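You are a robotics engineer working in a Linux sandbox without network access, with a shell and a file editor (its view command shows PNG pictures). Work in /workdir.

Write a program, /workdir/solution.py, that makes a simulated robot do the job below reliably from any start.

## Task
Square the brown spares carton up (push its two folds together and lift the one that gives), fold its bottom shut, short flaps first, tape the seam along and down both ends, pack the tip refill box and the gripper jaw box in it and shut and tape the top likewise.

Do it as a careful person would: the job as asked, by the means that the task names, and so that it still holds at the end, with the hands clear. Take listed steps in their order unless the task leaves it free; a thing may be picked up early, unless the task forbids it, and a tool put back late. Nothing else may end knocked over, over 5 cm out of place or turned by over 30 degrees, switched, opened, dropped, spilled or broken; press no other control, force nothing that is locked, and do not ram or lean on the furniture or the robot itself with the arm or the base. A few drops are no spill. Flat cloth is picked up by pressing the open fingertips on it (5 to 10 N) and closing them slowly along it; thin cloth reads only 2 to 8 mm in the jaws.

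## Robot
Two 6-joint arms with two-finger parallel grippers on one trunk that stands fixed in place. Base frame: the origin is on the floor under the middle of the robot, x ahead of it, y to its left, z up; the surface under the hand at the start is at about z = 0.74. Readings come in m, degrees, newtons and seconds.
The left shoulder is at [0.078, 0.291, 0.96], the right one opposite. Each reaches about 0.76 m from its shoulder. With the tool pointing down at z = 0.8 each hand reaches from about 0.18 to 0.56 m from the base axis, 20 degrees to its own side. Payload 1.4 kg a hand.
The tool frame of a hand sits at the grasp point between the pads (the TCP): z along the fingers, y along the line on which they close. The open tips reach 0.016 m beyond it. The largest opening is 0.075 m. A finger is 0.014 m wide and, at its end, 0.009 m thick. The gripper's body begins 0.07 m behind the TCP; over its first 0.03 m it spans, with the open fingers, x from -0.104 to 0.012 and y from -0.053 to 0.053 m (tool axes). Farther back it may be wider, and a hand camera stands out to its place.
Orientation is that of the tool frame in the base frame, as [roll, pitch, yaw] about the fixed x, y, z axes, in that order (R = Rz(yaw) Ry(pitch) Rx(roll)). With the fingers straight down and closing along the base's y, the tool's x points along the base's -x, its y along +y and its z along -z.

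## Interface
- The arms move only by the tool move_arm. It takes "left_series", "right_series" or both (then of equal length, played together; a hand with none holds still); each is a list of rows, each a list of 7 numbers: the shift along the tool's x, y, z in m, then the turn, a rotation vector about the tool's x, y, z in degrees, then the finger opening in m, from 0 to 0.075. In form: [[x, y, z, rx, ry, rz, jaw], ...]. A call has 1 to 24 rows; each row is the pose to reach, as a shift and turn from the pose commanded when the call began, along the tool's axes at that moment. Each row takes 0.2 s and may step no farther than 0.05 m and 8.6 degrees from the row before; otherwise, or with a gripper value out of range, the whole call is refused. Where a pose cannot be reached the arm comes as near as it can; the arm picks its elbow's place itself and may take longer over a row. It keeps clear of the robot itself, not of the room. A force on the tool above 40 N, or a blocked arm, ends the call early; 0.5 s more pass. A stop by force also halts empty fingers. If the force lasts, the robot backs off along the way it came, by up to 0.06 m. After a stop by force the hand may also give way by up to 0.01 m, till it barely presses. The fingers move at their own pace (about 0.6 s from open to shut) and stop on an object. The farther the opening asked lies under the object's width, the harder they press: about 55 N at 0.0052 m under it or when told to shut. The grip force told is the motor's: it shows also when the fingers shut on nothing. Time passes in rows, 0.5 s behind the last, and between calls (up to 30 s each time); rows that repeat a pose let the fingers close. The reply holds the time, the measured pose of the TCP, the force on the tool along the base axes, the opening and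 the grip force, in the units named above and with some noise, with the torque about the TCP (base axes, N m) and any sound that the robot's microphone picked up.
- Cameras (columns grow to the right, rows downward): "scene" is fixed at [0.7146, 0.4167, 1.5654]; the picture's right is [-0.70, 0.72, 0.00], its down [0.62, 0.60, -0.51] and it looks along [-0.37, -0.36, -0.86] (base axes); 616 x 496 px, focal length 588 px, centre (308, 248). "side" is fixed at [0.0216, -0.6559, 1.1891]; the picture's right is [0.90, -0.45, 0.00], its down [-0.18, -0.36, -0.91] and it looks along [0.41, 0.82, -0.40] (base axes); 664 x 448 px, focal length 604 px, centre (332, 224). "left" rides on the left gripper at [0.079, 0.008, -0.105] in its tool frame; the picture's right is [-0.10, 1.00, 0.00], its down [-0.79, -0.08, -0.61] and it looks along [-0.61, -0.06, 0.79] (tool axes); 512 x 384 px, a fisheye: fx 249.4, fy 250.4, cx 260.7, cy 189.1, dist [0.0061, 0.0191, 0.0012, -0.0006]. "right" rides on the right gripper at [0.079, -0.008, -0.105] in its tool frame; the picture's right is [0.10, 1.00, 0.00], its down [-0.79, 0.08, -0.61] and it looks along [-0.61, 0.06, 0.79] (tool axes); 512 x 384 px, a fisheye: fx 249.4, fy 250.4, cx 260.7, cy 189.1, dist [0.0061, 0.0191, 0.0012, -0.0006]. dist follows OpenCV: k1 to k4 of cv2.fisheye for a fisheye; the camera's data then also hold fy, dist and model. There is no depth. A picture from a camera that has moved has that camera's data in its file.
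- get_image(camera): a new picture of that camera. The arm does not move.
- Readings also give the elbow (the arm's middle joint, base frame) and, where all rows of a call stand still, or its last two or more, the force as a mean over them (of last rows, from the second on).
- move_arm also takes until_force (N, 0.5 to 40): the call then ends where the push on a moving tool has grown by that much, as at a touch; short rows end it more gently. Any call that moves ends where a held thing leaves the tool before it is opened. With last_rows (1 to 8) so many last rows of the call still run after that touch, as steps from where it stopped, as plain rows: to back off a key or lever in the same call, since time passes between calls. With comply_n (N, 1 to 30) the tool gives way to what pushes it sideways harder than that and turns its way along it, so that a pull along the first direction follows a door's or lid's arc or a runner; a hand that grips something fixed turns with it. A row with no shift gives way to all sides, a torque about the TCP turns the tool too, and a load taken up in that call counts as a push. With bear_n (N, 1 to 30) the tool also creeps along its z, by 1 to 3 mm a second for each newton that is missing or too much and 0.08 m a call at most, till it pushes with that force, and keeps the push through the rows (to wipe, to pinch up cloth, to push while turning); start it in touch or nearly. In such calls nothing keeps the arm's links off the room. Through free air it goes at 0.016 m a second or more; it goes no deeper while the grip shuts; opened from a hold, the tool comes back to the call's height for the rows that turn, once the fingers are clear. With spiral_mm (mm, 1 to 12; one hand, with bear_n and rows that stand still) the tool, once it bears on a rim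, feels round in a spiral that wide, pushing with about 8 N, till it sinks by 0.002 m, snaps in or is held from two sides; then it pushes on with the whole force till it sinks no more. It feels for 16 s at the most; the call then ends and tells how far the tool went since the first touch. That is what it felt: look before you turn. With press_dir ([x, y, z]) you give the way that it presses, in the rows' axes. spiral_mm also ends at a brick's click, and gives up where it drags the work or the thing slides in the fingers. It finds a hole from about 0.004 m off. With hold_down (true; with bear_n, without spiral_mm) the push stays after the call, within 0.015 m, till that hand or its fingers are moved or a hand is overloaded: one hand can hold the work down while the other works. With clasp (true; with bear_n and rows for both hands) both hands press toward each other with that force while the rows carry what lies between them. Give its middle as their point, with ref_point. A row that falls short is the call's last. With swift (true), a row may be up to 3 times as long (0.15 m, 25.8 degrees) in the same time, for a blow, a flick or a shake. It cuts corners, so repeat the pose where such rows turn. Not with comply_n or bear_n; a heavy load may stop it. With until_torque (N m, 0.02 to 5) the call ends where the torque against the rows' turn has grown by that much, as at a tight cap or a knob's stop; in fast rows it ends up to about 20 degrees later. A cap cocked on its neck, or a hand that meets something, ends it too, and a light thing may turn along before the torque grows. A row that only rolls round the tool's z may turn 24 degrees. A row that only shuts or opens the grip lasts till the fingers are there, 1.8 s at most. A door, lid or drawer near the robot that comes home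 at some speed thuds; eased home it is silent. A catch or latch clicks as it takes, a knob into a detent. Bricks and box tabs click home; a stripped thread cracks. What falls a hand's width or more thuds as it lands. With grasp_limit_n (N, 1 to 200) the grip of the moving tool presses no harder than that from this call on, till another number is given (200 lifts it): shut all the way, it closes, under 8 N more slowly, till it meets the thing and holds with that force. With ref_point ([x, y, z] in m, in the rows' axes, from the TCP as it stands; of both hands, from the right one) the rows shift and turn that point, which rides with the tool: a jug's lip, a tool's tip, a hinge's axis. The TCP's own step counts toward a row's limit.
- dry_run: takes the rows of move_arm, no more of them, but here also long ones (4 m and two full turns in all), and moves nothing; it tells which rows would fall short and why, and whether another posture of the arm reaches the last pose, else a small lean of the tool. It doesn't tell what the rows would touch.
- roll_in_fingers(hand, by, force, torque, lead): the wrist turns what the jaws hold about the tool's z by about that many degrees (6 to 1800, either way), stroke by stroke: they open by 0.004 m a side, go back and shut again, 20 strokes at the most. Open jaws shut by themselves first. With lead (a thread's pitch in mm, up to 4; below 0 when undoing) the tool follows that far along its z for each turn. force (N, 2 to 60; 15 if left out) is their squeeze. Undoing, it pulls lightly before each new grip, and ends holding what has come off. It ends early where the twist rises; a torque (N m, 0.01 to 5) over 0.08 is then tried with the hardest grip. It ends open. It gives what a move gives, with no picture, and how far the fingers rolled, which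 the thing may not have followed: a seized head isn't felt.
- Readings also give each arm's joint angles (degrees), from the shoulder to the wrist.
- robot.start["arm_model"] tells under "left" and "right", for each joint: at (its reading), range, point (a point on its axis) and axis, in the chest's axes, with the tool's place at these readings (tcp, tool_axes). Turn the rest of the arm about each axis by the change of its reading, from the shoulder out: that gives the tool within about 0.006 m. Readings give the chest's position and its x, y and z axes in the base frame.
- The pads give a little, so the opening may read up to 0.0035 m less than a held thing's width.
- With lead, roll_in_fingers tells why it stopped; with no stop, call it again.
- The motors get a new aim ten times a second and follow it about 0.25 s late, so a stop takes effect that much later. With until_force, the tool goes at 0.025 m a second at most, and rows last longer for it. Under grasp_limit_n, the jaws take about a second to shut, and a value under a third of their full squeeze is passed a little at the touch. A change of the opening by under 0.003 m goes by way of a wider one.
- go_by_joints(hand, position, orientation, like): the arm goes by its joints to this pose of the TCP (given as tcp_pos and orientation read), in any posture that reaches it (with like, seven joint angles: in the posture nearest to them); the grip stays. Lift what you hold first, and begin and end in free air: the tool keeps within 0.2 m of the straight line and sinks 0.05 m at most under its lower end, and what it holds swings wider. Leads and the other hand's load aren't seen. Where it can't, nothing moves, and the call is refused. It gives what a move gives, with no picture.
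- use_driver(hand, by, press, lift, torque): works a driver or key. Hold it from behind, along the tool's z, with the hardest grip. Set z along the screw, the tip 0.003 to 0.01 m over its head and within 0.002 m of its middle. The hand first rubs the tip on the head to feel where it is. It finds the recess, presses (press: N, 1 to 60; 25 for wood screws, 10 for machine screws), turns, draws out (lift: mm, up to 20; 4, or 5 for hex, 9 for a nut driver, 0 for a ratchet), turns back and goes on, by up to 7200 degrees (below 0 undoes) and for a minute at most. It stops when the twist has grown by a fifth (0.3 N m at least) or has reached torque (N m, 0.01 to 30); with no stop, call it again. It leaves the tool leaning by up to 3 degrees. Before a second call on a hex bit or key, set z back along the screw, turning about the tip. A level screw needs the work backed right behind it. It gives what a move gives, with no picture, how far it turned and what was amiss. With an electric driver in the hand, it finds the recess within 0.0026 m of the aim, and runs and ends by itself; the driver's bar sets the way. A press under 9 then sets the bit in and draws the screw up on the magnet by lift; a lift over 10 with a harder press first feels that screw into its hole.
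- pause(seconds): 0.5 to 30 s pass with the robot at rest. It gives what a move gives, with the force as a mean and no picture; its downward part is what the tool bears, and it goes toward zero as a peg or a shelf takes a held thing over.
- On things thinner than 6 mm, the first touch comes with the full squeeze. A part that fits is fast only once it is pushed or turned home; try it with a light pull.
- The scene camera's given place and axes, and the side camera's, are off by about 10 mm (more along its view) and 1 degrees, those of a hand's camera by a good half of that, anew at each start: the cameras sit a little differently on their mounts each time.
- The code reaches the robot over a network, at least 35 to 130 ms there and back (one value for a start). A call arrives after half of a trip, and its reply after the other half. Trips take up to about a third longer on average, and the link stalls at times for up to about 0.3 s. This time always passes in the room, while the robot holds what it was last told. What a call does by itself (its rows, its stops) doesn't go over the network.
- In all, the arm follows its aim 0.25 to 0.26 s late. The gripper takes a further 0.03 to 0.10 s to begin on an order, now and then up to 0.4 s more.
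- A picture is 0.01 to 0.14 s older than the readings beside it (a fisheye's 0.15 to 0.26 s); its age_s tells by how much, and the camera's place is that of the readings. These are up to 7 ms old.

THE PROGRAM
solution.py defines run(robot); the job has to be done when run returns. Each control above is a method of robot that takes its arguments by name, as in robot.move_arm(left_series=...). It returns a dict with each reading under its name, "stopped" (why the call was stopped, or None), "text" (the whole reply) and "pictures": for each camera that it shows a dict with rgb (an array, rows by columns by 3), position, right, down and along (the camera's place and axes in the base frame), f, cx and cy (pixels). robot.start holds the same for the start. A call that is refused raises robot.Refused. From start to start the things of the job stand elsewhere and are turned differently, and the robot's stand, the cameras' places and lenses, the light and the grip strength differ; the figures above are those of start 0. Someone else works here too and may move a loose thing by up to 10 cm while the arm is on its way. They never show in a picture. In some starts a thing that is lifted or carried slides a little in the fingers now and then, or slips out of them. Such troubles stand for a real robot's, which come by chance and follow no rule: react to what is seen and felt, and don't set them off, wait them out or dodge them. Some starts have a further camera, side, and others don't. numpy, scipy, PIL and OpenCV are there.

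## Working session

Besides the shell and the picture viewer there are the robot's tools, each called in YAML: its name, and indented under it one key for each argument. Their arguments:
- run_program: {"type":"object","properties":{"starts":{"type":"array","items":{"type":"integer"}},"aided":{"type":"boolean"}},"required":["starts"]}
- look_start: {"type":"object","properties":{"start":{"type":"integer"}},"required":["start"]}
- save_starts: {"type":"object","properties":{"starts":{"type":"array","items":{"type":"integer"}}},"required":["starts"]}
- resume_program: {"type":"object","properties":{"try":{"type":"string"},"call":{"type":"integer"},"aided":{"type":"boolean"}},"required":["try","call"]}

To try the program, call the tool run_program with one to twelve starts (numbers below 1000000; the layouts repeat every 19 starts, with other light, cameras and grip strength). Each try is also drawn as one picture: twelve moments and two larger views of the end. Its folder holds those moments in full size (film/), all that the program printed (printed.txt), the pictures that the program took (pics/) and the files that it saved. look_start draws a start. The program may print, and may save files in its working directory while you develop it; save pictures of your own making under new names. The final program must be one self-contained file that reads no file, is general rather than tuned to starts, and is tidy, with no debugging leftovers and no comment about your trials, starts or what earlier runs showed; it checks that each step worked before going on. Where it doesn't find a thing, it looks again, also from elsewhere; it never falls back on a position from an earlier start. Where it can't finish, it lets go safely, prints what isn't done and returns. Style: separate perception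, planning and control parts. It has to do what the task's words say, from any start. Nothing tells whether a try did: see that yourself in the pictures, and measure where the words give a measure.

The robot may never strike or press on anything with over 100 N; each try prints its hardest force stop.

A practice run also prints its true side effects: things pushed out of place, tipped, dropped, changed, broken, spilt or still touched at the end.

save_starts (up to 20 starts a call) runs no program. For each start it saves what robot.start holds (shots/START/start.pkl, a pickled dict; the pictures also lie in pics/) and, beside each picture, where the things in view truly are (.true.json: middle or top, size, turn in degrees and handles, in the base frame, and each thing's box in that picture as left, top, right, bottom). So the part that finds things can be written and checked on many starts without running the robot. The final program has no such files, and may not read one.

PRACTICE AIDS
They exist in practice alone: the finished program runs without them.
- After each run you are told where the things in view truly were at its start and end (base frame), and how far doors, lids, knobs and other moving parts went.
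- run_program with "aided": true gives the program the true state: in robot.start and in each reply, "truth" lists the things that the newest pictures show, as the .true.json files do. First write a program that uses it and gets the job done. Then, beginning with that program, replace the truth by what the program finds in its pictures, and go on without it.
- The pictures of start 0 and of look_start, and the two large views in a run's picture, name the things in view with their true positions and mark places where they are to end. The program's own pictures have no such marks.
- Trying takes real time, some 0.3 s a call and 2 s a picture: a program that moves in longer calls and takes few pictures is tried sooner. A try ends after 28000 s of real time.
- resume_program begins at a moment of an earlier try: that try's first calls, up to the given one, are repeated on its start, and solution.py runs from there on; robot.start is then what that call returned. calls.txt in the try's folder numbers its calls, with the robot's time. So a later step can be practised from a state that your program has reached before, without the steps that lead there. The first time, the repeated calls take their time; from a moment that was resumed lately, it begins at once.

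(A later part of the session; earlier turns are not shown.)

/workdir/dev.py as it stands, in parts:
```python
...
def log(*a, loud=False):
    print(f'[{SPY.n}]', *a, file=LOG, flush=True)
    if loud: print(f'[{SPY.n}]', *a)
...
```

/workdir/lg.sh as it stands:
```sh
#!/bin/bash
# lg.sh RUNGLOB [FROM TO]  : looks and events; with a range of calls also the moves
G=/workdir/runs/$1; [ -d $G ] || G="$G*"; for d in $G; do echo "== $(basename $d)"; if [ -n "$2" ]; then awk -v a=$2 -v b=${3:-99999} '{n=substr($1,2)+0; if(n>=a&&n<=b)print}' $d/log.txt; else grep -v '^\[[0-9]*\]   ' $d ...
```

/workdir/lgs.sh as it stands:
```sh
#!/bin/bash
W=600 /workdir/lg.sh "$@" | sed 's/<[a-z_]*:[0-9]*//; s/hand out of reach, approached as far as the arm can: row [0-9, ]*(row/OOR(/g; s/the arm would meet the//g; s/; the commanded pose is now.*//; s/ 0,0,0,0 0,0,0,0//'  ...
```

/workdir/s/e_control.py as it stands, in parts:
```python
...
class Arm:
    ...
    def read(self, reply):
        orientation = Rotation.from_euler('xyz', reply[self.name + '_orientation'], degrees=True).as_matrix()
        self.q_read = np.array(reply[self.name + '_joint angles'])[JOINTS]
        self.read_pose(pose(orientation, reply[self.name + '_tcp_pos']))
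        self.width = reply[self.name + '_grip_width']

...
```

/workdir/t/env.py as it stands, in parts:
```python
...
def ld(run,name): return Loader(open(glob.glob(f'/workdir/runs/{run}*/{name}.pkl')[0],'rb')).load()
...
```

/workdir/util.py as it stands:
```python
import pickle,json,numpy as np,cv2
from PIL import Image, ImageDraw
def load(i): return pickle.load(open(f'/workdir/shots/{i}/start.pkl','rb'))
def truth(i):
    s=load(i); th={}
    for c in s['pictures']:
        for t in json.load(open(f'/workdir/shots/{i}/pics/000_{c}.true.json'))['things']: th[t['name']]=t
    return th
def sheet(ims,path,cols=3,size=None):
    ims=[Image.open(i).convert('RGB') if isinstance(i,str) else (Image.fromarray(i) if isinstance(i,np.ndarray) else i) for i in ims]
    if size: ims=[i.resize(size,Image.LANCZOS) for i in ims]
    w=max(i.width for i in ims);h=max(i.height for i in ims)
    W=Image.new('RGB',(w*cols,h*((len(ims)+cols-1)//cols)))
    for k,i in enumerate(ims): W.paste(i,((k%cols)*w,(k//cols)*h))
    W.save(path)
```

run_program:
  starts: [29,30,31,38,39,40,41,42]
  aided: true

```text
start 29: the program ran to its end; ended at 1292 s after 663 calls; force stops 0; side effects: none; picture: runs/077_start29/film.png
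truly, at the start (base frame, m): brown spares carton middle [0.363, -0.002, 0.742], turned -59.0 degrees; tip refill box middle [0.391, 0.257, 0.761], turned -16.0 degrees; brown spares carton inside top [0.325, -0.025, 0.813], turned -59.0 degrees; gripper jaw box middle [0.579, -0.369, 0.758], turned -167.0 degrees; blue tape gun middle [0.33, -0.379, 0.769], turned -82.0 degrees; brown spares carton left wall middle [0.345, 0.029, 0.748], turned to 2.0 degrees (shut 90.0, open 0.0); brown spares carton left top flap middle [0.416, 0.071, 0.748], turned to 0.0 degrees (shut 90.0, open 0.0); brown spares carton left bottom flap middle [0.274, -0.014, 0.748], turned to 0.0 degrees (shut 90.0, open 0.0); brown spares carton front top flap middle [0.437, 0.043, 0.742], turned to 0.0 degrees (shut 90.0, open 0.0); brown spares carton front bottom flap middle [0.289, -0.046, 0.742], turned to 0.0 degrees (shut 90.0, open 0.0); brown spares carton back wall middle [0.435, -0.121, 0.751], turned to 178.0 degrees (shut 90.0, open 0.0); brown spares carton back top flap middle [0.509, -0.077, 0.751], turned to 0.0 degrees (shut 90.0, open 0.0); brown spares carton back bottom flap middle [0.362, -0.166, 0.751], turned to 0.0 degrees (shut 90.0, open 0.0); brown spares carton right wall middle [0.454, -0.152, 0.744], turned to 2.0 degrees (shut 90.0, open 0.0); brown spares carton right top flap middle [0.524, -0.109, 0.744], turned to -0.0 degrees (shut 90.0, open 0.0); brown spares carton right bottom flap middle [0.383, -0.194, 0.744], turned to -0.0 degrees (shut 90.0, open 0.0)
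truly, at the end (base frame, m): brown spares carton middle [0.464, 0.026, 0.792], turned -35.0 degrees; tip refill box middle [0.378, -0.054, 0.768], turned -35.0 degrees; brown spares carton inside top [0.423, -0.033, 0.748], turned -35.0 degrees; gripper jaw box middle [0.424, -0.004, 0.765], turned -33.0 degrees; blue tape gun middle [0.335, -0.378, 0.769], turned -80.0 degrees; brown spares carton back top flap middle [0.405, -0.065, 0.843], turned to 90.2 degrees (shut 90.0, open 0.0); brown spares carton back wall middle [0.385, -0.094, 0.792], turned to 91.6 degrees (shut 90.0, open 0.0); brown spares carton right top flap middle [0.482, -0.076, 0.836], turned to 95.8 degrees (shut 90.0, open 0.0); brown spares carton left top flap middle [0.367, 0.007, 0.839], turned to 90.0 degrees (shut 90.0, open 0.0); brown spares carton left wall middle [0.337, 0.027, 0.792], turned to 88.4 degrees (shut 90.0, open 0.0); brown spares carton right wall middle [0.512, -0.096, 0.792], turned to 88.4 degrees (shut 90.0, open 0.0); brown spares carton front top flap middle [0.444, -0.004, 0.843], turned to 90.3 degrees (shut 90.0, open 0.0); brown spares carton back bottom flap middle [0.405, -0.065, 0.742], turned to 90.0 degrees (shut 90.0, open 0.0); brown spares carton left bottom flap middle [0.367, 0.007, 0.745], turned to 89.7 degrees (shut 90.0, open 0.0); brown spares carton front bottom flap middle [0.444, -0.004, 0.742], turned to 90.0 degrees (shut 90.0, open 0.0)
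truly, parts that move: brown spares carton left wall turns from 90 (shut) to 0 (open) degrees: 2 at the start, 2 to 135 on the way, 88.4 at the end; brown spares carton left top flap turns from 90 (shut) to 0 (open) degrees: 0 at the start, -43.8 to 133.5 on the way, 90 at the end; brown spares carton left bottom flap turns from 90 (shut) to 0 (open) degrees: 0 at the start, 0 to 160.2 on the way, 89.7 at the end; brown spares carton front top flap turns from 90 (shut) to 0 (open) degrees: 0 at the start, -1.1 to 90.4 on the way, 90.3 at the end; brown spares carton front bottom flap turns from 90 (shut) to 0 (open) degrees: 0 at the start, -1.5 to 90.5 on the way, 90 at the end; brown spares carton back wall turns from 90 (shut) to 0 (open) degrees: 178 at the start, 45 to 178 on the way, 91.6 at the end; brown spares carton back top flap turns from 90 (shut) to 0 (open) degrees: 0 at the start, -0.3 to 90.5 on the way, 90.2 at the end; brown spares carton back bottom flap turns from 90 (shut) to 0 (open) degrees: 0 at the start, -1.5 to 90.5 on the way, 90 at the end
[302] lean 47
[333] tape [100. 100. 100.]
[630] lean 47
[661] tape [100. 100. 100.]
The carton is packed, shut and taped.
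[663] END 1292s cpu 285

start 30: the program ran to its end; ended at 1368 s after 721 calls; force stops 0; side effects: none; picture: runs/077_start30/film.png
truly, at the start (base frame, m): brown spares carton middle [0.447, 0.057, 0.742], turned -122.0 degrees; tip refill box middle [0.516, 0.3, 0.761], turned -117.0 degrees; brown spares carton inside top [0.409, 0.081, 0.813], turned -122.0 degrees; gripper jaw box middle [0.582, -0.341, 0.758], turned 148.0 degrees; blue tape gun middle [0.33, -0.379, 0.769], turned -82.0 degrees; brown spares carton right top flap middle [0.423, -0.135, 0.744], turned to -0.0 degrees (shut 90.0, open 0.0); brown spares carton right wall middle [0.353, -0.091, 0.744], turned to 2.0 degrees (shut 90.0, open 0.0)
truly, at the end (base frame, m): brown spares carton middle [0.462, 0.019, 0.792], turned -34.0 degrees; tip refill box middle [0.381, -0.058, 0.768], turned 142.0 degrees; brown spares carton inside top [0.422, -0.041, 0.748], turned -34.0 degrees; gripper jaw box middle [0.429, -0.005, 0.765], turned -35.0 degrees; blue tape gun middle [0.331, -0.381, 0.769], turned -83.0 degrees; brown spares carton back top flap middle [0.405, -0.073, 0.843], turned to 90.1 degrees (shut 90.0, open 0.0); brown spares carton back wall middle [0.385, -0.102, 0.792], turned to 91.5 degrees (shut 90.0, open 0.0); brown spares carton right top flap middle [0.482, -0.082, 0.836], turned to 95.1 degrees (shut 90.0, open 0.0); brown spares carton left top flap middle [0.365, -0.001, 0.839], turned to 90.0 degrees (shut 90.0, open 0.0); brown spares carton left wall middle [0.335, 0.018, 0.792], turned to 88.5 degrees (shut 90.0, open 0.0); brown spares carton front top flap middle [0.442, -0.011, 0.843], turned to 90.3 degrees (shut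 90.0, open 0.0); brown spares carton right wall middle [0.512, -0.102, 0.792], turned to 88.5 degrees (shut 90.0, open 0.0); brown spares carton back bottom flap middle [0.405, -0.073, 0.742], turned to 90.0 degrees (shut 90.0, open 0.0); brown spares carton right bottom flap middle [0.482, -0.082, 0.745], turned to 89.7 degrees (shut 90.0, open 0.0); brown spares carton left bottom flap middle [0.365, -0.001, 0.745], turned to 89.7 degrees (shut 90.0, open 0.0); brown spares carton front bottom flap middle [0.442, -0.011, 0.742], turned to 90.0 degrees (shut 90.0, open 0.0)
truly, parts that move: brown spares carton right top flap turns from 90 (shut) to 0 (open) degrees: -0 at the start, -44.9 to 160 on the way, 95.1 at the end; brown spares carton right wall turns from 90 (shut) to 0 (open) degrees: 2 at the start, 2 to 135 on the way, 88.5 at the end; brown spares carton left bottom flap turns from 90 (shut) to 0 (open) degrees: 0 at the start, 0 to 160.5 on the way, 89.7 at the end; brown spares carton front bottom flap turns from 90 (shut) to 0 (open) degrees: 0 at the start, 0 to 90.7 on the way, 90 at the end; brown spares carton left wall turns from 90 (shut) to 0 (open) degrees: 2 at the start, 2 to 135 on the way, 88.5 at the end; brown spares carton back bottom flap turns from 90 (shut) to 0 (open) degrees: 0 at the start, -0.9 to 90.5 on the way, 90 at the end; brown spares carton left top flap turns from 90 (shut) to 0 (open) degrees: 0 at the start, -43.1 to 133.6 on the way, 90 at the end; brown spares carton front top flap turns from 90 (shut) to 0 (open) degrees: 0 at the start, -1.5 to 90.4 on the way, 90.3 at the end
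[345] lean 47
[377] tape [100. 100. 100.]
[492] INTERRUPTED confirm:88<grip:152 the tip refill box has moved
[690] lean 47
[719] tape [100. 100. 100.]
The carton is packed, shut and taped.
[721] END 1368s cpu 260

start 31: the program ran to its end; ended at 1343 s after 676 calls; force stops 0; side effects: none; picture: runs/077_start31/film.png
truly, at the start (base frame, m): brown spares carton middle [0.374, 0.122, 0.742], turned -86.0 degrees; tip refill box middle [0.488, 0.367, 0.761], turned -111.0 degrees; brown spares carton inside top [0.33, 0.119, 0.813], turned -86.0 degrees; gripper jaw box middle [0.467, -0.25, 0.758], turned 139.0 degrees; blue tape gun middle [0.28, -0.329, 0.769], turned -82.0 degrees; brown spares carton left bottom flap middle [0.29, 0.151, 0.748], turned to 0.0 degrees (shut 90.0, open 0.0); brown spares carton right bottom flap middle [0.306, -0.059, 0.744], turned to -0.0 degrees (shut 90.0, open 0.0); brown spares carton right wall middle [0.388, -0.052, 0.744], turned to 2.0 degrees (shut 90.0, open 0.0)
truly, at the end (base frame, m): brown spares carton middle [0.469, 0.018, 0.792], turned -36.0 degrees; tip refill box middle [0.385, -0.063, 0.768], turned 144.0 degrees; brown spares carton inside top [0.426, -0.04, 0.748], turned -36.0 degrees; gripper jaw box middle [0.425, 0.0, 0.765], turned -38.0 degrees; blue tape gun middle [0.277, -0.333, 0.769], turned -85.0 degrees; brown spares carton back top flap middle [0.408, -0.071, 0.843], turned to 90.3 degrees (shut 90.0, open 0.0); brown spares carton back wall middle [0.387, -0.1, 0.792], turned to 91.5 degrees (shut 90.0, open 0.0); brown spares carton right top flap middle [0.485, -0.084, 0.836], turned to 94.9 degrees (shut 90.0, open 0.0); brown spares carton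 left top flap middle [0.371, 0.002, 0.839], turned to 90.0 degrees (shut 90.0, open 0.0); brown spares carton left wall middle [0.342, 0.022, 0.792], turned to 88.5 degrees (shut 90.0, open 0.0); brown spares carton right wall middle [0.514, -0.104, 0.792], turned to 88.5 degrees (shut 90.0, open 0.0); brown spares carton front top flap middle [0.448, -0.011, 0.843], turned to 90.3 degrees (shut 90.0, open 0.0); brown spares carton back bottom flap middle [0.408, -0.071, 0.742], turned to 90.0 degrees (shut 90.0, open 0.0); brown spares carton right bottom flap middle [0.485, -0.084, 0.745], turned to 89.7 degrees (shut 90.0, open 0.0); brown spares carton left bottom flap middle [0.371, 0.002, 0.745], turned to 89.7 degrees (shut 90.0, open 0.0)
truly, parts that move: brown spares carton left bottom flap turns from 90 (shut) to 0 (open) degrees: 0 at the start, 0 to 160.5 on the way, 89.7 at the end; brown spares carton right bottom flap turns from 90 (shut) to 0 (open) degrees: -0 at the start, -0 to 159.7 on the way, 89.7 at the end; brown spares carton right wall turns from 90 (shut) to 0 (open) degrees: 2 at the start, 2 to 135 on the way, 88.5 at the end; brown spares carton front bottom flap turns from 90 (shut) to 0 (open) degrees: 0 at the start, 0 to 90.6 on the way, 90 at the end; brown spares carton left wall turns from 90 (shut) to 0 (open) degrees: 2 at the start, 2 to 135 on the way, 88.5 at the end; brown spares carton back bottom flap turns from 90 (shut) to 0 (open) degrees: 0 at the start, -0.4 to 90.5 on the way, 90 at the end; brown spares carton back wall turns from 90 (shut) to 0 (open) degrees: 178 at the start, 45 to 178 on the way, 91.5 at the end; brown spares carton left top flap turns from 90 (shut) to 0 (open) degrees: 0 at the start, -43.9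 to 133.5 on the way, 90 at the end
[75] INTERRUPTED grip:156<pick:164 the fingers met the tip refill box
[317] lean 47
[346] tape [100. 100. 100.]
[645] lean 47
[674] tape [100. 100. 100.]
The carton is packed, shut and taped.
[676] END 1343s cpu 271

start 38: the program ran to its end; ended at 1378 s after 729 calls; force stops 0; side effects: none; picture: runs/077_start38/film.png
truly, at the start (base frame, m): brown spares carton middle [0.37, 0.056, 0.742], turned -118.0 degrees; tip refill box middle [0.371, 0.332, 0.761], turned 128.0 degrees; brown spares carton inside top [0.331, 0.076, 0.814], turned -118.0 degrees; gripper jaw box middle [0.51, -0.242, 0.758], turned 130.0 degrees; brown spares carton left bottom flap middle [0.314, 0.125, 0.748], turned to 0.0 degrees (shut 90.0, open 0.0); blue tape gun middle [0.33, -0.329, 0.769], turned -82.0 degrees; brown spares carton front bottom flap middle [0.294, 0.096, 0.742], turned to 0.0 degrees (shut 90.0, open 0.0); brown spares carton left wall middle [0.387, 0.087, 0.748], turned to 2.0 degrees (shut 90.0, open 0.0); brown spares carton left top flap middle [0.46, 0.049, 0.748], turned to 0.0 degrees (shut 90.0, open 0.0); brown spares carton front top flap middle [0.447, 0.016, 0.742], turned to 0.0 degrees (shut 90.0, open 0.0); brown spares carton back bottom flap middle [0.229, -0.028, 0.75], turned to 0.0 degrees (shut 90.0, open 0.0); brown spares carton back wall middle [0.305, -0.068, 0.75], turned to 178.0 degrees (shut 90.0, open 0.0); brown spares carton right bottom flap middle [0.216, -0.061, 0.744], turned to -0.0 degrees (shut 90.0, open 0.0); brown spares carton right top flap middle [0.362, -0.137, 0.744], turned to -0.0 degrees (shut 90.0, open 0.0); brown spares carton right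 wall middle [0.289, -0.099, 0.744], turned to 2.0 degrees (shut 90.0, open 0.0); brown spares carton back top flap middle [0.382, -0.108, 0.75], turned to 0.0 degrees (shut 90.0, open 0.0)
truly, at the end (base frame, m): brown spares carton middle [0.459, 0.023, 0.792], turned -33.0 degrees; tip refill box middle [0.396, -0.044, 0.768], turned 145.0 degrees; brown spares carton inside top [0.42, -0.037, 0.748], turned -33.0 degrees; gripper jaw box middle [0.428, 0.007, 0.772], turned -36.0 degrees; blue tape gun middle [0.332, -0.335, 0.769], turned -82.0 degrees; brown spares carton back top flap middle [0.403, -0.069, 0.843], turned to 90.1 degrees (shut 90.0, open 0.0); brown spares carton back wall middle [0.383, -0.099, 0.792], turned to 91.5 degrees (shut 90.0, open 0.0); brown spares carton right top flap middle [0.481, -0.077, 0.836], turned to 95.2 degrees (shut 90.0, open 0.0); brown spares carton left top flap middle [0.362, 0.002, 0.839], turned to 90.0 degrees (shut 90.0, open 0.0); brown spares carton left wall middle [0.332, 0.021, 0.792], turned to 88.5 degrees (shut 90.0, open 0.0); brown spares carton front top flap middle [0.44, -0.007, 0.843], turned to 90.3 degrees (shut 90.0, open 0.0); brown spares carton right wall middle [0.511, -0.096, 0.792], turned to 88.5 degrees (shut 90.0, open 0.0); brown spares carton back bottom flap middle [0.403, -0.069, 0.742], turned to 90.0 degrees (shut 90.0, open 0.0); brown spares carton left bottom flap middle [0.362, 0.002, 0.745], turned to 89.7 degrees (shut 90.0, open 0.0); brown spares carton front bottom flap middle [0.44, -0.007, 0.742], turned to 90.0 degrees (shut 90.0, open 0.0)
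truly, parts that move: brown spares carton left bottom flap turns from 90 (shut) to 0 (open) degrees: 0 at the start, 0 to 160.3 on the way, 89.7 at the end; brown spares carton front bottom flap turns from 90 (shut) to 0 (open) degrees: 0 at the start, -1.5 to 90.5 on the way, 90 at the end; brown spares carton left wall turns from 90 (shut) to 0 (open) degrees: 2 at the start, 2 to 135 on the way, 88.5 at the end; brown spares carton left top flap turns from 90 (shut) to 0 (open) degrees: 0 at the start, -45.8 to 124.9 on the way, 90 at the end; brown spares carton front top flap turns from 90 (shut) to 0 (open) degrees: 0 at the start, -3.5 to 90.4 on the way, 90.3 at the end; brown spares carton back bottom flap turns from 90 (shut) to 0 (open) degrees: 0 at the start, -1.5 to 90.5 on the way, 90 at the end; brown spares carton back wall turns from 90 (shut) to 0 (open) degrees: 178 at the start, 45 to 178 on the way, 91.5 at the end; brown spares carton right bottom flap turns from 90 (shut) to 0 (open) degrees: -0 at the start, -0 to 160.3 on the way, 89.7 at the end
[129] INTERRUPTED go:145<put:187 stopped in row 3 (right hand): the held thing left the tool; the commanded pose is now the measured one
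[364] lean 47
[395] tape [100.  84.  nan]
[400] tape [100.  84. 100.]
[691] lean 47
[722] tape [100. 100.  nan]
[727] tape [100. 100. 100.]
The carton is packed, shut and taped.
[729] END 1378s cpu 290

start 39: the program ran to its end; ended at 1409 s after 731 calls; force stops 0; side effects: none; picture: runs/077_start39/film.png
truly, at the start (base frame, m): brown spares carton middle [0.455, 0.088, 0.742], turned -106.0 degrees; tip refill box middle [0.516, 0.347, 0.761], turned 1.0 degrees; brown spares carton inside top [0.412, 0.1, 0.813], turned -106.0 degrees; gripper jaw box middle [0.578, -0.242, 0.758], turned -132.0 degrees; blue tape gun middle [0.38, -0.329, 0.769], turned -82.0 degrees; brown spares carton right top flap middle [0.486, -0.103, 0.744], turned to -0.0 degrees (shut 90.0, open 0.0); brown spares carton right wall middle [0.407, -0.081, 0.744], turned to 2.0 degrees (shut 90.0, open 0.0)
truly, at the end (base frame, m): brown spares carton middle [0.446, 0.044, 0.792], turned -27.0 degrees; tip refill box middle [0.375, -0.048, 0.768], turned -28.0 degrees; brown spares carton inside top [0.413, -0.02, 0.748], turned -27.0 degrees; gripper jaw box middle [0.419, 0.013, 0.765], turned -30.0 degrees; brown spares carton back top flap middle [0.396, -0.061, 0.865], turned to 51.0 degrees (shut 90.0, open 0.0); brown spares carton back wall middle [0.384, -0.085, 0.792], turned to 91.6 degrees (shut 90.0, open 0.0); brown spares carton left top flap middle [0.352, 0.013, 0.84], turned to 87.9 degrees (shut 90.0, open 0.0); brown spares carton right top flap middle [0.478, -0.054, 0.836], turned to 95.3 degrees (shut 90.0, open 0.0); brown spares carton front top flap middle [0.434, 0.019, 0.866], turned to 50.5 degrees (shut 90.0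, open 0.0); brown spares carton left wall middle [0.32, 0.028, 0.792], turned to 88.4 degrees (shut 90.0, open 0.0); brown spares carton back bottom flap middle [0.4, -0.054, 0.742], turned to 90.0 degrees (shut 90.0, open 0.0); brown spares carton right wall middle [0.51, -0.07, 0.792], turned to 88.4 degrees (shut 90.0, open 0.0); brown spares carton left bottom flap middle [0.352, 0.013, 0.745], turned to 89.7 degrees (shut 90.0, open 0.0); brown spares carton right bottom flap middle [0.478, -0.054, 0.745], turned to 89.7 degrees (shut 90.0, open 0.0); brown spares carton front bottom flap middle [0.43, 0.012, 0.742], turned to 90.0 degrees (shut 90.0, open 0.0)
truly, parts that move: brown spares carton right top flap turns from 90 (shut) to 0 (open) degrees: -0 at the start, -41.3 to 160.3 on the way, 95.3 at the end; brown spares carton right wall turns from 90 (shut) to 0 (open) degrees: 2 at the start, 2 to 135 on the way, 88.4 at the end; brown spares carton front bottom flap turns from 90 (shut) to 0 (open) degrees: 0 at the start, 0 to 90.7 on the way, 90 at the end; brown spares carton left bottom flap turns from 90 (shut) to 0 (open) degrees: 0 at the start, 0 to 160.2 on the way, 89.7 at the end; brown spares carton back bottom flap turns from 90 (shut) to 0 (open) degrees: 0 at the start, -0.3 to 90.5 on the way, 90 at the end; brown spares carton right bottom flap turns from 90 (shut) to 0 (open) degrees: -0 at the start, -0 to 159.8 on the way, 89.7 at the end; brown spares carton left wall turns from 90 (shut) to 0 (open) degrees: 2 at the start, 2 to 135 on the way, 88.4 at the end; brown spares carton back wall turns from 90 (shut) to 0 (open) degrees: 178 at the start, 45 to 178 on the way, 91.6 at the end
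[322] lean 47
[349] INTERRUPTED stow_gun:679<close_end:517 the gun does not lie where it was put
[386] tape [100. 100. 100.]
[499] INTERRUPTED grip:156<pick:164 the fingers met the tip refill box
[562] INTERRUPTED grip:156<pick:164 the fingers met the gripper jaw box
[582] INTERRUPTED go:145<pack:748 a pose was out of reach
[698] INTERRUPTED go:145<tape:629 stopped in row 1 (right hand): the held thing left the tool; the commanded pose is now the measured one
[718] INTERRUPTED go:145<tape:629 stopped in row 22 (right hand): the held thing left the tool; the commanded pose is now the measured one
Gave up: the tape gun is out of reach. Not done: fold the top shut and tape it; take the hands away.
[731] END 1409s cpu 329

start 40: the program ran to its end; ended at 1406 s after 737 calls; force stops 1, the hardest at 40 N; side effects: none; picture: runs/077_start40/film.png
truly, at the start (base frame, m): brown spares carton middle [0.39, -0.05, 0.742], turned -90.0 degrees; tip refill box middle [0.485, 0.206, 0.761], turned -52.0 degrees; brown spares carton inside top [0.345, -0.05, 0.813], turned -90.0 degrees; gripper jaw box middle [0.536, -0.48, 0.758], turned -148.0 degrees; brown spares carton back wall middle [0.39, -0.19, 0.751], turned to 178.0 degrees (shut 90.0, open 0.0); brown spares carton back bottom flap middle [0.304, -0.19, 0.751], turned to 0.0 degrees (shut 90.0, open 0.0); brown spares carton right wall middle [0.39, -0.225, 0.744], turned to 2.0 degrees (shut 90.0, open 0.0); brown spares carton right bottom flap middle [0.308, -0.225, 0.744], turned to -0.0 degrees (shut 90.0, open 0.0); brown spares carton back top flap middle [0.476, -0.19, 0.751], turned to 0.0 degrees (shut 90.0, open 0.0); brown spares carton right top flap middle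 [0.472, -0.225, 0.744], turned to -0.0 degrees (shut 90.0, open 0.0); brown spares carton front bottom flap middle [0.304, -0.05, 0.742], turned to 0.0 degrees (shut 90.0, open 0.0); brown spares carton left wall middle [0.39, -0.015, 0.748], turned to 2.0 degrees (shut 90.0, open 0.0); brown spares carton left bottom flap middle [0.308, -0.015, 0.748], turned to 0.0 degrees (shut 90.0, open 0.0); brown spares carton front top flap middle [0.476, -0.05, 0.742], turned to 0.0 degrees (shut 90.0, open 0.0); brown spares carton left top flap middle [0.472, -0.015, 0.748], turned to 0.0 degrees (shut 90.0, open 0.0); blue tape gun middle [0.33, -0.479, 0.769], turned -82.0 degrees
truly, at the end (base frame, m): brown spares carton middle [0.48, 0.04, 0.792], turned -33.0 degrees; tip refill box middle [0.397, -0.041, 0.768], turned -33.0 degrees; brown spares carton inside top [0.441, -0.02, 0.748], turned -33.0 degrees; gripper jaw box middle [0.441, 0.009, 0.765], turned -37.0 degrees; blue tape gun middle [0.326, -0.464, 0.769], turned -84.0 degrees; brown spares carton back top flap middle [0.424, -0.052, 0.843], turned to 90.1 degrees (shut 90.0, open 0.0); brown spares carton back wall middle [0.404, -0.082, 0.792], turned to 91.5 degrees (shut 90.0, open 0.0); brown spares carton left top flap middle [0.383, 0.019, 0.839], turned to 90.0 degrees (shut 90.0, open 0.0); brown spares carton right top flap middle [0.502, -0.061, 0.836], turned to 95.8 degrees (shut 90.0, open 0.0); brown spares carton left wall middle [0.353, 0.037, 0.792], turned to 88.5 degrees (shut 90.0, open 0.0); brown spares carton right wall middle [0.532, -0.08, 0.792], turned to 88.5 degrees (shut 90.0, open 0.0); brown spares carton front top flap middle [0.461, 0.01, 0.843], turned to 90.3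 degrees (shut 90.0, open 0.0); brown spares carton back bottom flap middle [0.424, -0.052, 0.742], turned to 90.0 degrees (shut 90.0, open 0.0); brown spares carton right bottom flap middle [0.501, -0.061, 0.745], turned to 89.7 degrees (shut 90.0, open 0.0); brown spares carton left bottom flap middle [0.383, 0.019, 0.745], turned to 89.7 degrees (shut 90.0, open 0.0); brown spares carton front bottom flap middle [0.461, 0.01, 0.742], turned to 90.0 degrees (shut 90.0, open 0.0)
truly, parts that move: brown spares carton back wall turns from 90 (shut) to 0 (open) degrees: 178 at the start, 45 to 178 on the way, 91.5 at the end; brown spares carton back bottom flap turns from 90 (shut) to 0 (open) degrees: 0 at the start, -1.5 to 90.5 on the way, 90 at the end; brown spares carton right wall turns from 90 (shut) to 0 (open) degrees: 2 at the start, 2 to 135 on the way, 88.5 at the end; brown spares carton right bottom flap turns from 90 (shut) to 0 (open) degrees: -0 at the start, -0 to 160.2 on the way, 89.7 at the end; brown spares carton back top flap turns from 90 (shut) to 0 (open) degrees: 0 at the start, -0.4 to 90.4 on the way, 90.1 at the end; brown spares carton right top flap turns from 90 (shut) to 0 (open) degrees: -0 at the start, -46.4 to 160.9 on the way, 95.8 at the end; brown spares carton front bottom flap turns from 90 (shut) to 0 (open) degrees: 0 at the start, -1.6 to 90.6 on the way, 90 at the end; brown spares carton left wall turns from 90 (shut) to 0 (open) degrees: 2 at the start, 2 to 135 on the way, 88.5 at the end
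[117] INTERRUPTED push_folds:382<square_up:330 stopped in row 3 (left hand): the force on the tool passed its limit at 40 N (the readings are from after the 
[304] INTERRUPTED approach:303<tape:633 stopped in row 1 (right hand): the arm was blocked; the commanded pose is now the measured one
[311] INTERRUPTED go:145<tape:629 stopped in row 8 (right hand): the arm was blocked; the commanded pose is now the measured one
[317] INTERRUPTED go:145<tape:629 stopped in row 2 (right hand): the arm was blocked; the commanded pose is now the measured one
[328] INTERRUPTED approach:303<tape:633 stopped in row 1 (right hand): the arm was blocked; the commanded pose is now the measured one
[357] lean 47
[411] tape [100. 100. 100.]
[705] lean 47
[735] tape [100. 100. 100.]
The carton is packed, shut and taped.
[737] END 1406s cpu 266

start 41: the program ran to its end; ended at 1398 s after 733 calls; force stops 0; side effects: none; picture: runs/077_start41/film.png
truly, at the start (base frame, m): brown spares carton middle [0.419, 0.138, 0.742], turned -124.0 degrees; tip refill box middle [0.438, 0.363, 0.761], turned 97.0 degrees; brown spares carton inside top [0.383, 0.163, 0.813], turned -124.0 degrees; gripper jaw box middle [0.518, -0.272, 0.758], turned 24.0 degrees; brown spares carton left bottom flap middle [0.371, 0.213, 0.748], turned to 0.0 degrees (shut 90.0, open 0.0); brown spares carton back top flap middle [0.412, -0.027, 0.751], turned to 0.0 degrees (shut 90.0, open 0.0); brown spares carton back wall middle [0.34, 0.022, 0.751], turned to 178.0 degrees (shut 90.0, open 0.0); brown spares carton front bottom flap middle [0.348, 0.186, 0.742], turned to 0.0 degrees (shut 90.0, open 0.0); brown spares carton left wall middle [0.439, 0.167, 0.748], turned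 to 2.0 degrees (shut 90.0, open 0.0); brown spares carton right bottom flap middle [0.252, 0.04, 0.744], turned to -0.0 degrees (shut 90.0, open 0.0); brown spares carton back bottom flap middle [0.269, 0.071, 0.751], turned to 0.0 degrees (shut 90.0, open 0.0); blue tape gun middle [0.33, -0.279, 0.769], turned -82.0 degrees; brown spares carton left top flap middle [0.507, 0.12, 0.748], turned to 0.0 degrees (shut 90.0, open 0.0); brown spares carton front top flap middle [0.491, 0.089, 0.742], turned to 0.0 degrees (shut 90.0, open 0.0); leaflet middle [0.716, 0.183, 0.873], turned -90.0 degrees
truly, at the end (base frame, m): brown spares carton middle [0.482, 0.03, 0.792], turned -33.0 degrees; tip refill box middle [0.4, -0.054, 0.768], turned 147.0 degrees; brown spares carton inside top [0.443, -0.03, 0.748], turned -33.0 degrees; gripper jaw box middle [0.44, 0.0, 0.765], turned 143.0 degrees; blue tape gun middle [0.334, -0.278, 0.769], turned -80.0 degrees; brown spares carton back top flap middle [0.426, -0.062, 0.843], turned to 90.2 degrees (shut 90.0, open 0.0); brown spares carton back wall middle [0.406, -0.092, 0.792], turned to 91.5 degrees (shut 90.0, open 0.0); brown spares carton right top flap middle [0.504, -0.071, 0.836], turned to 95.4 degrees (shut 90.0, open 0.0); brown spares carton left top flap middle [0.385, 0.009, 0.839], turned to 90.0 degrees (shut 90.0, open 0.0); brown spares carton left wall middle [0.355, 0.027, 0.792], turned to 88.5 degrees (shut 90.0, open 0.0); brown spares carton front top flap middle [0.463, 0.0, 0.843], turned to 90.3 degrees (shut 90.0, open 0.0); brown spares carton back bottom flap middle [0.426, -0.062, 0.742], turned to 90.0 degrees (shut 90.0, open 0.0); brown spares carton right wall middle [0.534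, -0.09, 0.792], turned to 88.5 degrees (shut 90.0, open 0.0); brown spares carton right bottom flap middle [0.503, -0.071, 0.745], turned to 89.7 degrees (shut 90.0, open 0.0); brown spares carton left bottom flap middle [0.385, 0.009, 0.745], turned to 89.7 degrees (shut 90.0, open 0.0); brown spares carton front bottom flap middle [0.463, 0.0, 0.742], turned to 90.0 degrees (shut 90.0, open 0.0)
truly, parts that move: brown spares carton left bottom flap turns from 90 (shut) to 0 (open) degrees: 0 at the start, 0 to 161 on the way, 89.7 at the end; brown spares carton back top flap turns from 90 (shut) to 0 (open) degrees: 0 at the start, -0.3 to 90.3 on the way, 90.2 at the end; brown spares carton back wall turns from 90 (shut) to 0 (open) degrees: 178 at the start, 45 to 178 on the way, 91.5 at the end; brown spares carton front bottom flap turns from 90 (shut) to 0 (open) degrees: 0 at the start, 0 to 90.5 on the way, 90 at the end; brown spares carton left wall turns from 90 (shut) to 0 (open) degrees: 2 at the start, 2 to 135 on the way, 88.5 at the end; brown spares carton right bottom flap turns from 90 (shut) to 0 (open) degrees: -0 at the start, -0 to 160.1 on the way, 89.7 at the end; brown spares carton back bottom flap turns from 90 (shut) to 0 (open) degrees: 0 at the start, -1.1 to 90.5 on the way, 90 at the end; brown spares carton left top flap turns from 90 (shut) to 0 (open) degrees: 0 at the start, -37.7 to 133.6 on the way, 90 at the end
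[73] INTERRUPTED grip:156<pick:164 the fingers met the tip refill box
[365] lean 47
[397] tape [100. 100. 100.]
[671] INTERRUPTED go:145<tape:629 stopped in row 23 (right hand): the arm was blocked; the commanded pose is now the measured one
[699] lean 47
[731] tape [100. 100. 100.]
The carton is packed, shut and taped.
[733] END 1398s cpu 280

start 42: the program ran to its end; ended at 1308 s after 716 calls; force stops 0; side effects: none; picture: runs/077_start42/film.png
truly, at the start (base frame, m): brown spares carton middle [0.352, 0.111, 0.742], turned -77.0 degrees; tip refill box middle [0.56, 0.33, 0.761], turned -103.0 degrees; brown spares carton inside top [0.308, 0.101, 0.813], turned -77.0 degrees; gripper jaw box middle [0.529, -0.304, 0.758], turned 68.0 degrees; blue tape gun middle [0.28, -0.279, 0.769], turned -82.0 degrees; brown spares carton right bottom flap middle [0.311, -0.078, 0.744], turned to -0.0 degrees (shut 90.0, open 0.0)
truly, at the end (base frame, m): brown spares carton middle [0.456, 0.036, 0.792], turned -34.0 degrees; tip refill box middle [0.373, -0.047, 0.768], turned -33.0 degrees; brown spares carton inside top [0.416, -0.024, 0.748], turned -34.0 degrees; gripper jaw box middle [0.413, 0.008, 0.765], turned 144.0 degrees; blue tape gun middle [0.28, -0.284, 0.769], turned -83.0 degrees; brown spares carton back top flap middle [0.399, -0.056, 0.843], turned to 90.2 degrees (shut 90.0, open 0.0); brown spares carton back wall middle [0.38, -0.086, 0.792], turned to 91.5 degrees (shut 90.0, open 0.0); brown spares carton right top flap middle [0.477, -0.065, 0.836], turned to 95.3 degrees (shut 90.0, open 0.0); brown spares carton left top flap middle [0.359, 0.015, 0.839], turned to 90.0 degrees (shut 90.0,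 open 0.0); brown spares carton left wall middle [0.329, 0.034, 0.792], turned to 88.5 degrees (shut 90.0, open 0.0); brown spares carton right wall middle [0.507, -0.084, 0.792], turned to 88.5 degrees (shut 90.0, open 0.0); brown spares carton front top flap middle [0.436, 0.006, 0.843], turned to 90.3 degrees (shut 90.0, open 0.0); brown spares carton back bottom flap middle [0.399, -0.056, 0.742], turned to 90.0 degrees (shut 90.0, open 0.0); brown spares carton left bottom flap middle [0.359, 0.015, 0.745], turned to 89.7 degrees (shut 90.0, open 0.0)
truly, parts that move: brown spares carton right bottom flap turns from 90 (shut) to 0 (open) degrees: -0 at the start, -0 to 160.1 on the way, 89.7 at the end; brown spares carton left wall turns from 90 (shut) to 0 (open) degrees: 2 at the start, 2 to 135 on the way, 88.5 at the end; brown spares carton left top flap turns from 90 (shut) to 0 (open) degrees: 0 at the start, -45.3 to 133.5 on the way, 90 at the end; brown spares carton left bottom flap turns from 90 (shut) to 0 (open) degrees: 0 at the start, 0 to 160.2 on the way, 89.7 at the end; brown spares carton front top flap turns from 90 (shut) to 0 (open) degrees: 0 at the start, -2.3 to 90.4 on the way, 90.3 at the end; brown spares carton front bottom flap turns from 90 (shut) to 0 (open) degrees: 0 at the start, 0 to 90.5 on the way, 90.1 at the end; brown spares carton back wall turns from 90 (shut) to 0 (open) degrees: 178 at the start, 45 to 178 on the way, 91.5 at the end; brown spares carton back top flap turns from 90 (shut) to 0 (open) degrees: 0 at the start, -0.4 to 90.3 on the way, 90.2 at the end
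[321] lean 45
[351] tape [100. 100. 100.]
[464] INTERRUPTED confirm:88<grip:152 the tip refill box has moved
[683] lean 47
[714] tape [100. 100. 100.]
The carton is packed, shut and taped.
[716] END 1308s cpu 278
```

```bash
cd /workdir; C=210 ./lgs.sh 077_start39 690 731; C=210 ./lgs.sh 077_start40 296 345
```

```text
== 077_start39
[691] L69 confirm:82 tape gun seen 85/86 s3.1 0s [340 -609 769] y-0 err [-3 -7 0] 0.1
[692] grip:154 r e[-7 -1 -2] w50 F[0 1 1] 
[693] grip:157 r e[-1 -1 -3] w50 F[-2 1 0] 
[694] grip:157 r e[2 0 -1] w50 F[-2 0 -1] 
[695] grip:157 r e[-1 1 -1] w50 F[-1 0 0] 
[696] grip:158 r e[0 1 0] w22 F[-1 0 0] 
[697] pick:167 r e[18 -5 12] w7 F[1 0 0] 
[698] INTERRUPTED go:145 stopped in row 1 (right hand): the held thing left the tool
[698] go:145 r e[0 0 0] w0 F[0 0 0] 
[700] back_off:247 l e[0 0 0] w0 F[-1 0 0] r e[0 0 0] w0 F[0 0 0] 
[703] view:58 l e[1 0 0] w0 F[2 1 1] 
[704] view:58 r e[0 4 2] w0 F[1 0 -1] | [425 -35 792] y-32 r1 p-0 w92 51,95,51,88
[707] L70 find:69 tape gun seen 150/153 s3.7 1s [340 -608 769] y-0 err [0 -11 0] 0.1
[708] go:145 r e[-3 -2 -2] w50 F[0 -1 1] | [425 -35 792] y-32 r0 p0 w92 51,95,51,88
[711] L71 confirm:82 tape gun seen 86/88 s3.0 0s [336 -604 769] y-0 err [-4 -7 0] 0.2
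[712] grip:154 r e[-7 -1 -1] w50 F[0 -1 0] 
[713] grip:157 r e[1 -2 -1] w50 F[-1 -1 0] 
[714] grip:157 r e[2 1 -1] w50 F[0 -1 -2] 
[715] grip:157 r e[-3 2 -2] w50 F[-1 0 -1] 
[716] grip:158 r e[-1 3 -1] w22 F[0 -1 0] 
[717] pick:167 r e[5 3 0] w22 F[-1 -1 -5] 
[718] INTERRUPTED go:145 stopped in row 22 (right hand): the held thing left the tool
[718] go:145 r e[0 0 0] w0 F[0 1 0] | [415 -29 792] y-28 r0 p0 w92 51,95,50,88
[720] back_off:247 l e[0 0 0] w0 F[1 0 0] r e[0 0 0] w0 F[-1 -1 0] 
[723] view:58 l e[-5 -3 -6] w0 F[-2 1 -1] 
[724] view:58 r e[-1 -2 -1] w0 F[-2 0 -1] 
[727] L72 find:69 tape gun seen 130/139 s2.9 13s [509 -133 769] y-23 err [5 -3 0] 0.3
[729] back_off:247 l e[-1 -5 0] w0 F[-1 2 -1] r e[0 0 0] w0 F[-2 0 0] 
[730] withdraw:312 l e[-1 0 1] w0 F[1 -1 1] 
[731] withdraw:312 r e[-4 -2 0] w0 F[2 1 1] 
[731] END 1409s cpu 329
== 077_start40
[296] grip:157 r e[-1 -1 0] w51 F[0 0 -1] 
[297] grip:158 r e[0 0 0] w22 F[0 2 0] 
[298] pick:167 r e[8 -3 4] w22 F[0 1 -5] 
[299] go:145 r e[-1 3 -2] w22 F[-4 0 -7] 
[300] tape:630 r e[-1 4 -3] w22 F[1 0 -3] 
[301] L29 measure_grasp:173 grasp 27/30 [-2.4 -0.3 10.4 -0.2 -7.8 0. ]
[302] approach:302 l e[0 -2 -2] w69 F[-1 2 -1] 
[303] approach:303 l e[3 -3 2] w69 F[0 1 -1] r e[0 4 -6] w22 F[1 1 -3] 
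[304] INTERRUPTED approach:303 stopped in row 1 (right hand): the arm was blocked
[304] approach:303 l e[0 0 0] w69 F[0 0 0] r e[0 0 0] w22 F[0 0 -4] 
[306] back_off:247 l e[0 0 0] w69 F[0 0 0] r e[2 0 1] w22 F[0 -1 -5] 
[307] retreat:257 l e[0 -3 -1] w69 F[-1 0 -1] | [431 -32 861] y-34 r0 p-0 w87 52,95,52,95
[310] go:145 l e[-3 0 1] w69 F[1 1 2] | [431 -32 861] y-34 r0 p0 w87 52,95,52,95
[311] INTERRUPTED go:145 stopped in row 8 (right hand): the arm was blocked
[311] go:145 r e[0 0 0] w22 F[-2 0 -4] | [431 -32 861] y-34 r-0 p0 w87 52,95,52,95
[313] back_off:247 l e[0 0 0] w69 F[0 0 0] r e[4 0 -6] w22 F[0 0 -5] 
[316] go:145 l e[1 0 0] w69 F[2 0 1] 
[317] INTERRUPTED go:145 stopped in row 2 (right hand): the arm was blocked
[317] go:145 r e[0 0 0] w22 F[0 0 -3] | [431 -32 861] y-34 r0 p0 w87 52,95,52,95
[319] back_off:247 l e[0 0 0] w69 F[-1 -1 0] r e[1 0 0] w22 F[1 0 -4] 
[320] retreat:257 r e[3 1 3] w22 F[-4 0 -7] 
[323] go:145 l e[-1 0 0] w69 F[1 0 0] 
[324] go:145 r e[3 0 -6] w22 F[4 1 -1] 
[325] tape:630 r e[4 -1 -10] w22 F[4 1 -2] 
[326] L30 measure_grasp:173 grasp 20/30 [0.5 -0.1 -2.2 0.2 -2. 0. ]
[327] approach:302 l e[-1 -1 -4] w69 F[0 2 0] 
[328] INTERRUPTED approach:303 stopped in row 1 (right hand): the arm was blocked
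[328] approach:303 l e[0 0 0] w69 F[1 0 0] r e[0 0 0] w22 F[-3 -1 -4] 
[330] back_off:247 l e[0 0 0] w69 F[0 0 0] r e[7 -1 -1] w22 F[2 0 -3] 
[331] retreat:257 l e[0 -1 -2] w69 F[-1 1 -1] | [431 -32 861] y-34 r0 p-0 w87 52,95,52,95
[332] retreat:257 r e[8 2 6] w22 F[-1 0 -5] | [431 -32 861] y-34 r0 p0 w87 52,95,52,95
[335] go:145 l e[-5 -1 -1] w69 F[1 0 0] 
[336] go:145 r e[-1 1 -3] w22 F[1 -1 -3] 
[337] tape:630 r e[3 1 -7] w22 F[5 0 -2] 
[338] L31 measure_grasp:173 grasp 22/30 [0.5 0. -1.6 0.1 -1. -0.1]
[339] approach:302 l e[1 1 -5] w69 F[0 -1 1] 
[340] approach:303 l e[2 0 -3] w69 F[2 -1 1] r e[1 2 -1] w22 F[2 0 -3] 
[341] approach:303 l e[1 1 -4] w69 F[1 -1 -1] r e[2 1 1] w22 F[2 0 -4] 
[342] approach:303 l e[-1 3 -4] w69 F[1 -2 0] r e[0 -1 -1] w22 F[1 0 -5] 
```

```bash
cd /workdir; export OMP_NUM_THREADS=1; grep "blocked" runs/077_start4[01]/log.txt | cut -c1-400 | head -3; C=210 ./lgs.sh 077_start41 664 680; cat > t/q31.py <<'E'
exec(open('t/env.py').read())
for run,ns in (('077_start40',(299,300,303,304,311,317,324,325,328,336,337,342)),('077_start41',(671,672,673,674,675,676,677,678,679)),('077_start29',range(285,297))):
    for m in ld(run,'moves'):
        if m['n'] in ns and m['h']=='right' and m['load']: print(run,m['n'],m['w'][:14],m['q'],'aim',m['aim'],'ways',m['ways'],'trim',m['trim'])
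    print([l for l in open(f'runs/{run}/log.txt') if 'calib ' in l][-1][:200])
print(K['right'].low,K['right'].high)
E
python3 t/q31.py
```

```text
runs/077_start40/log.txt:[304] INTERRUPTED approach:303<tape:633 stopped in row 1 (right hand): the arm was blocked; the commanded pose is now the measured one
runs/077_start40/log.txt:[311] INTERRUPTED go:145<tape:629 stopped in row 8 (right hand): the arm was blocked; the commanded pose is now the measured one
runs/077_start40/log.txt:[317] INTERRUPTED go:145<tape:629 stopped in row 2 (right hand): the arm was blocked; the commanded pose is now the measured one
== 077_start41
[666] L68 confirm:82 tape gun seen 88/91 s2.6 0s [274 -594 769] y-2 err [3 -5 0] 0.9
[667] grip:154 r e[-7 0 -2] w50 F[0 1 0] 
[668] grip:157 r e[-1 0 -1] w50 F[-2 0 -1] 
[669] grip:158 r e[0 -1 -1] w22 F[0 0 0] 
[670] pick:167 r e[5 -1 0] w22 F[0 1 -4] 
[671] INTERRUPTED go:145 stopped in row 23 (right hand): the arm was blocked
[671] go:145 r e[0 0 0] w22 F[0 0 -3] 
[673] back_off:247 l e[0 0 0] w0 F[0 0 0] r e[2 -1 3] w22 F[1 0 -3] 
[674] retreat:257 r e[4 0 3] w22 F[1 0 -5] 
[677] go:145 l e[-1 -1 -1] w0 F[-1 0 0] 
[678] go:145 r e[0 -1 -4] w22 F[0 0 -2] 
[679] tape:630 r e[1 -1 0] w22 F[1 0 -3] 
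[680] L69 measure_grasp:173 grasp 15/28 [0. 0. 0. 0. 0. 0.]
077_start40 299 go:145<tape:62 [  5.6  22.6  71.6  14.3  41.3 -13.2] aim [  5.4  22.7  71.3  14.4  41.3 -13.6] ways [ 1.  1. -1. -1. -1.  1.] trim [0. 0. 0. 0. 0. 0.]
077_start40 300 tape:630<close [  5.6  22.9  73.4  12.8  41.  -12.6] aim [  5.4  22.3  74.1  12.   41.3 -13.6] ways [ 1.   0.1  1.  -1.  -1.   1. ] trim [0. 0. 0. 0. 0. 0.]
077_start40 303 approach:303<t [  5.6  22.8  74.7  11.1  40.9 -12.9] aim [  5.4  22.3  74.1  12.   41.3 -13.6] ways [-1. -1.  1. -1. -1. -1.] trim [ 0.2  0.5  0.4 -0.3  0.   0.6]
077_start40 304 approach:303<t [  5.3  23.   74.8  13.5  40.7 -14.5] aim [  5.3  23.   74.8  13.5  40.7 -14.5] ways [0. 0. 0. 0. 0. 0.] trim [0. 0. 0. 0. 0. 0.]
077_start40 311 go:145<tape:62 [  5.6  27.7  57.9  36.6  45.2 -22.8] aim [  5.6  27.7  57.9  36.6  45.2 -22.8] ways [0. 0. 0. 0. 0. 0.] trim [0. 0. 0. 0. 0. 0.]
077_start40 317 go:145<tape:62 [  5.5  27.3  57.5  36.2  44.2 -20.3] aim [  5.5  27.3  57.5  36.2  44.2 -20.3] ways [0. 0. 0. 0. 0. 0.] trim [0. 0. 0. 0. 0. 0.]
077_start40 324 go:145<tape:62 [  5.6  27.5  57.2  35.   44.6 -20.9] aim [  5.6  26.7  57.4  35.1  44.  -21.5] ways [ 1. -1.  1. -1.  1.  1.] trim [0. 0. 0. 0. 0. 0.]
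077_start40 325 tape:630<close [  5.6  26.8  61.2  32.2  44.7 -20.6] aim [  5.6  25.8  61.2  32.3  44.  -21.5] ways [ 1.  -1.   1.  -1.   1.   0.9] trim [0. 0. 0. 0. 0. 0.]
077_start40 328 approach:303<t [  5.7  26.5  61.9  34.6  44.5 -20. ] aim [  5.7  26.5  61.9  34.6  44.5 -20. ] ways [0. 0. 0. 0. 0. 0.] trim [0. 0. 0. 0. 0. 0.]
077_start40 336 go:145<tape:62 [  6.3  29.   52.6  40.4  45.6 -22.3] aim [  6.1  29.3  51.7  40.6  45.1 -23.1] ways [ 1.  1.  1. -1.  1.  1.] trim [0. 0. 0. 0. 0. 0.]
077_start40 337 tape:630<close [  6.4  29.   55.6  37.8  46.2 -22.2] aim [  6.1  28.1  56.   37.6  45.1 -23.1] ways [ 1. -1.  1. -1.  1.  1.] trim [0. 0. 0. 0. 0. 0.]
077_start40 342 approach:303<t [  6.1  28.   56.4  37.3  45.3 -23.4] aim [  6.1  28.1  56.   37.6  45.1 -23.1] ways [-1. -1. -1.  1. -1. -1.] trim [-0.2 -0.5  0.   0.4  0.5  0.6]
[59] calib lllllllllLrrrrrrrrrRS [ 0.8 -0.5  1.5  0.3 -0.5  1.9] [-1.1 -0.   1.3  3.2  0.7  2.7] [-9.  -1.8  6.   0.1  0.5  1. ] [-0.3 -5.5 -8.9 -0.2 -0.1 -0.1] [ 3.6 -5.8 -7.1  0.8 -0.1 -0.1] err [-1
077_start41 671 go:145<tape:62 [  5.   22.1  89.   -0.5  40.4 -12.6] aim [  5.   22.1  89.   -0.5  40.4 -12.6] ways [0. 0. 0. 0. 0. 0.] trim [0. 0. 0. 0. 0. 0.]
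077_start41 673 back_off:247 [  4.9  22.1  88.8  -1.1  40.5 -12.6] aim [  5.   22.1  89.   -0.5  40.4 -12.6] ways [0. 0. 0. 0. 0. 0.] trim [0. 0. 0. 0. 0. 0.]
077_start41 674 retreat:257<ba [  1.9  17.6  87.4   4.5  37.4 -14.5] aim [  1.9  17.7  86.2   8.1  37.5 -14.4] ways [-1. -1. -1.  1. -1. -1.] trim [0. 0. 0. 0. 0. 0.]
077_start41 678 go:145<tape:62 [  4.7  21.7  88.3  -0.9  40.8 -14.7] aim [  4.7  21.7  88.   -1.   40.5 -14. ] ways [ 1.  1.  1. -1.  1.  0.] trim [0. 0. 0. 0. 0. 0.]
077_start41 679 tape:630<close [  4.7  21.8  90.1  -3.4  40.8 -14.6] aim [  4.7  21.9  89.9  -3.1  40.5 -14. ] ways [ 1.  1.  1. -1.  1. -0.] trim [0. 0. 0. 0. 0. 0.]
[55] calib lllllllllLrrrrrrrrrRS [ 1.8 -0.2  0.6  0.3  1.4 -1.8] [-1.4  0.7  0.3  3.6 -0.1 -2.4] [-15.9  15.9   4.7   0.3  -0.9  -0. ] [ 3.  -1.9 -8.   0.   0.2  0.6] [  2.7  -2.9 -12.8  -0.    0.1  -
077_start29 285 approach:303<t [  6.7  24.6  71.2  13.   40.1 -13.4] aim [  6.5  24.3  71.1  13.3  40.5 -14. ] ways [ 1. -1.  1. -1. -1.  1.] trim [0.  0.5 0.  0.  0.  0. ]
077_start29 286 approach:303<t [  6.7  24.6  71.2  12.9  40.1 -13.4] aim [  6.5  24.3  71.1  13.3  40.5 -14. ] ways [ 1. -1.  1. -1. -1.  1.] trim [0.  0.3 0.  0.  0.  0. ]
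077_start29 287 approach:303<t [  6.7  24.6  71.2  12.8  40.1 -13.3] aim [  6.5  24.3  71.1  13.3  40.5 -14. ] ways [-1. -1.  1. -1. -1.  1.] trim [0.2 0.1 0.  0.  0.  0. ]
077_start29 296 tape:640<close [  7.2  21.6  93.   -7.6  39.9 -11.8] aim [  7.4  21.1  93.4  -8.   40.7 -12.3] ways [ 1.   0.1  1.  -1.  -0.4  1. ] trim [0. 0. 0. 0. 0. 0.]
[58] calib lllllllllLrrrrrrrrrRS [ 0.9  0.7 -0.1  0.2  3.4 -2.6] [-0.5 -0.2  0.5  0.1 -0.7  0.1] [ 0.9 12.9  0.1 -0.9 -0.5  0.2] [ 7.5 -0.4  9.5 -0.5  0.1  0.6] [-2.3 -1.1  6.2  0.1  0.4 -0.3] err [0 
[-148.  -88.    2.  -88.    2. -118.] [173. 118. 175.  88. 178. 118.]
```

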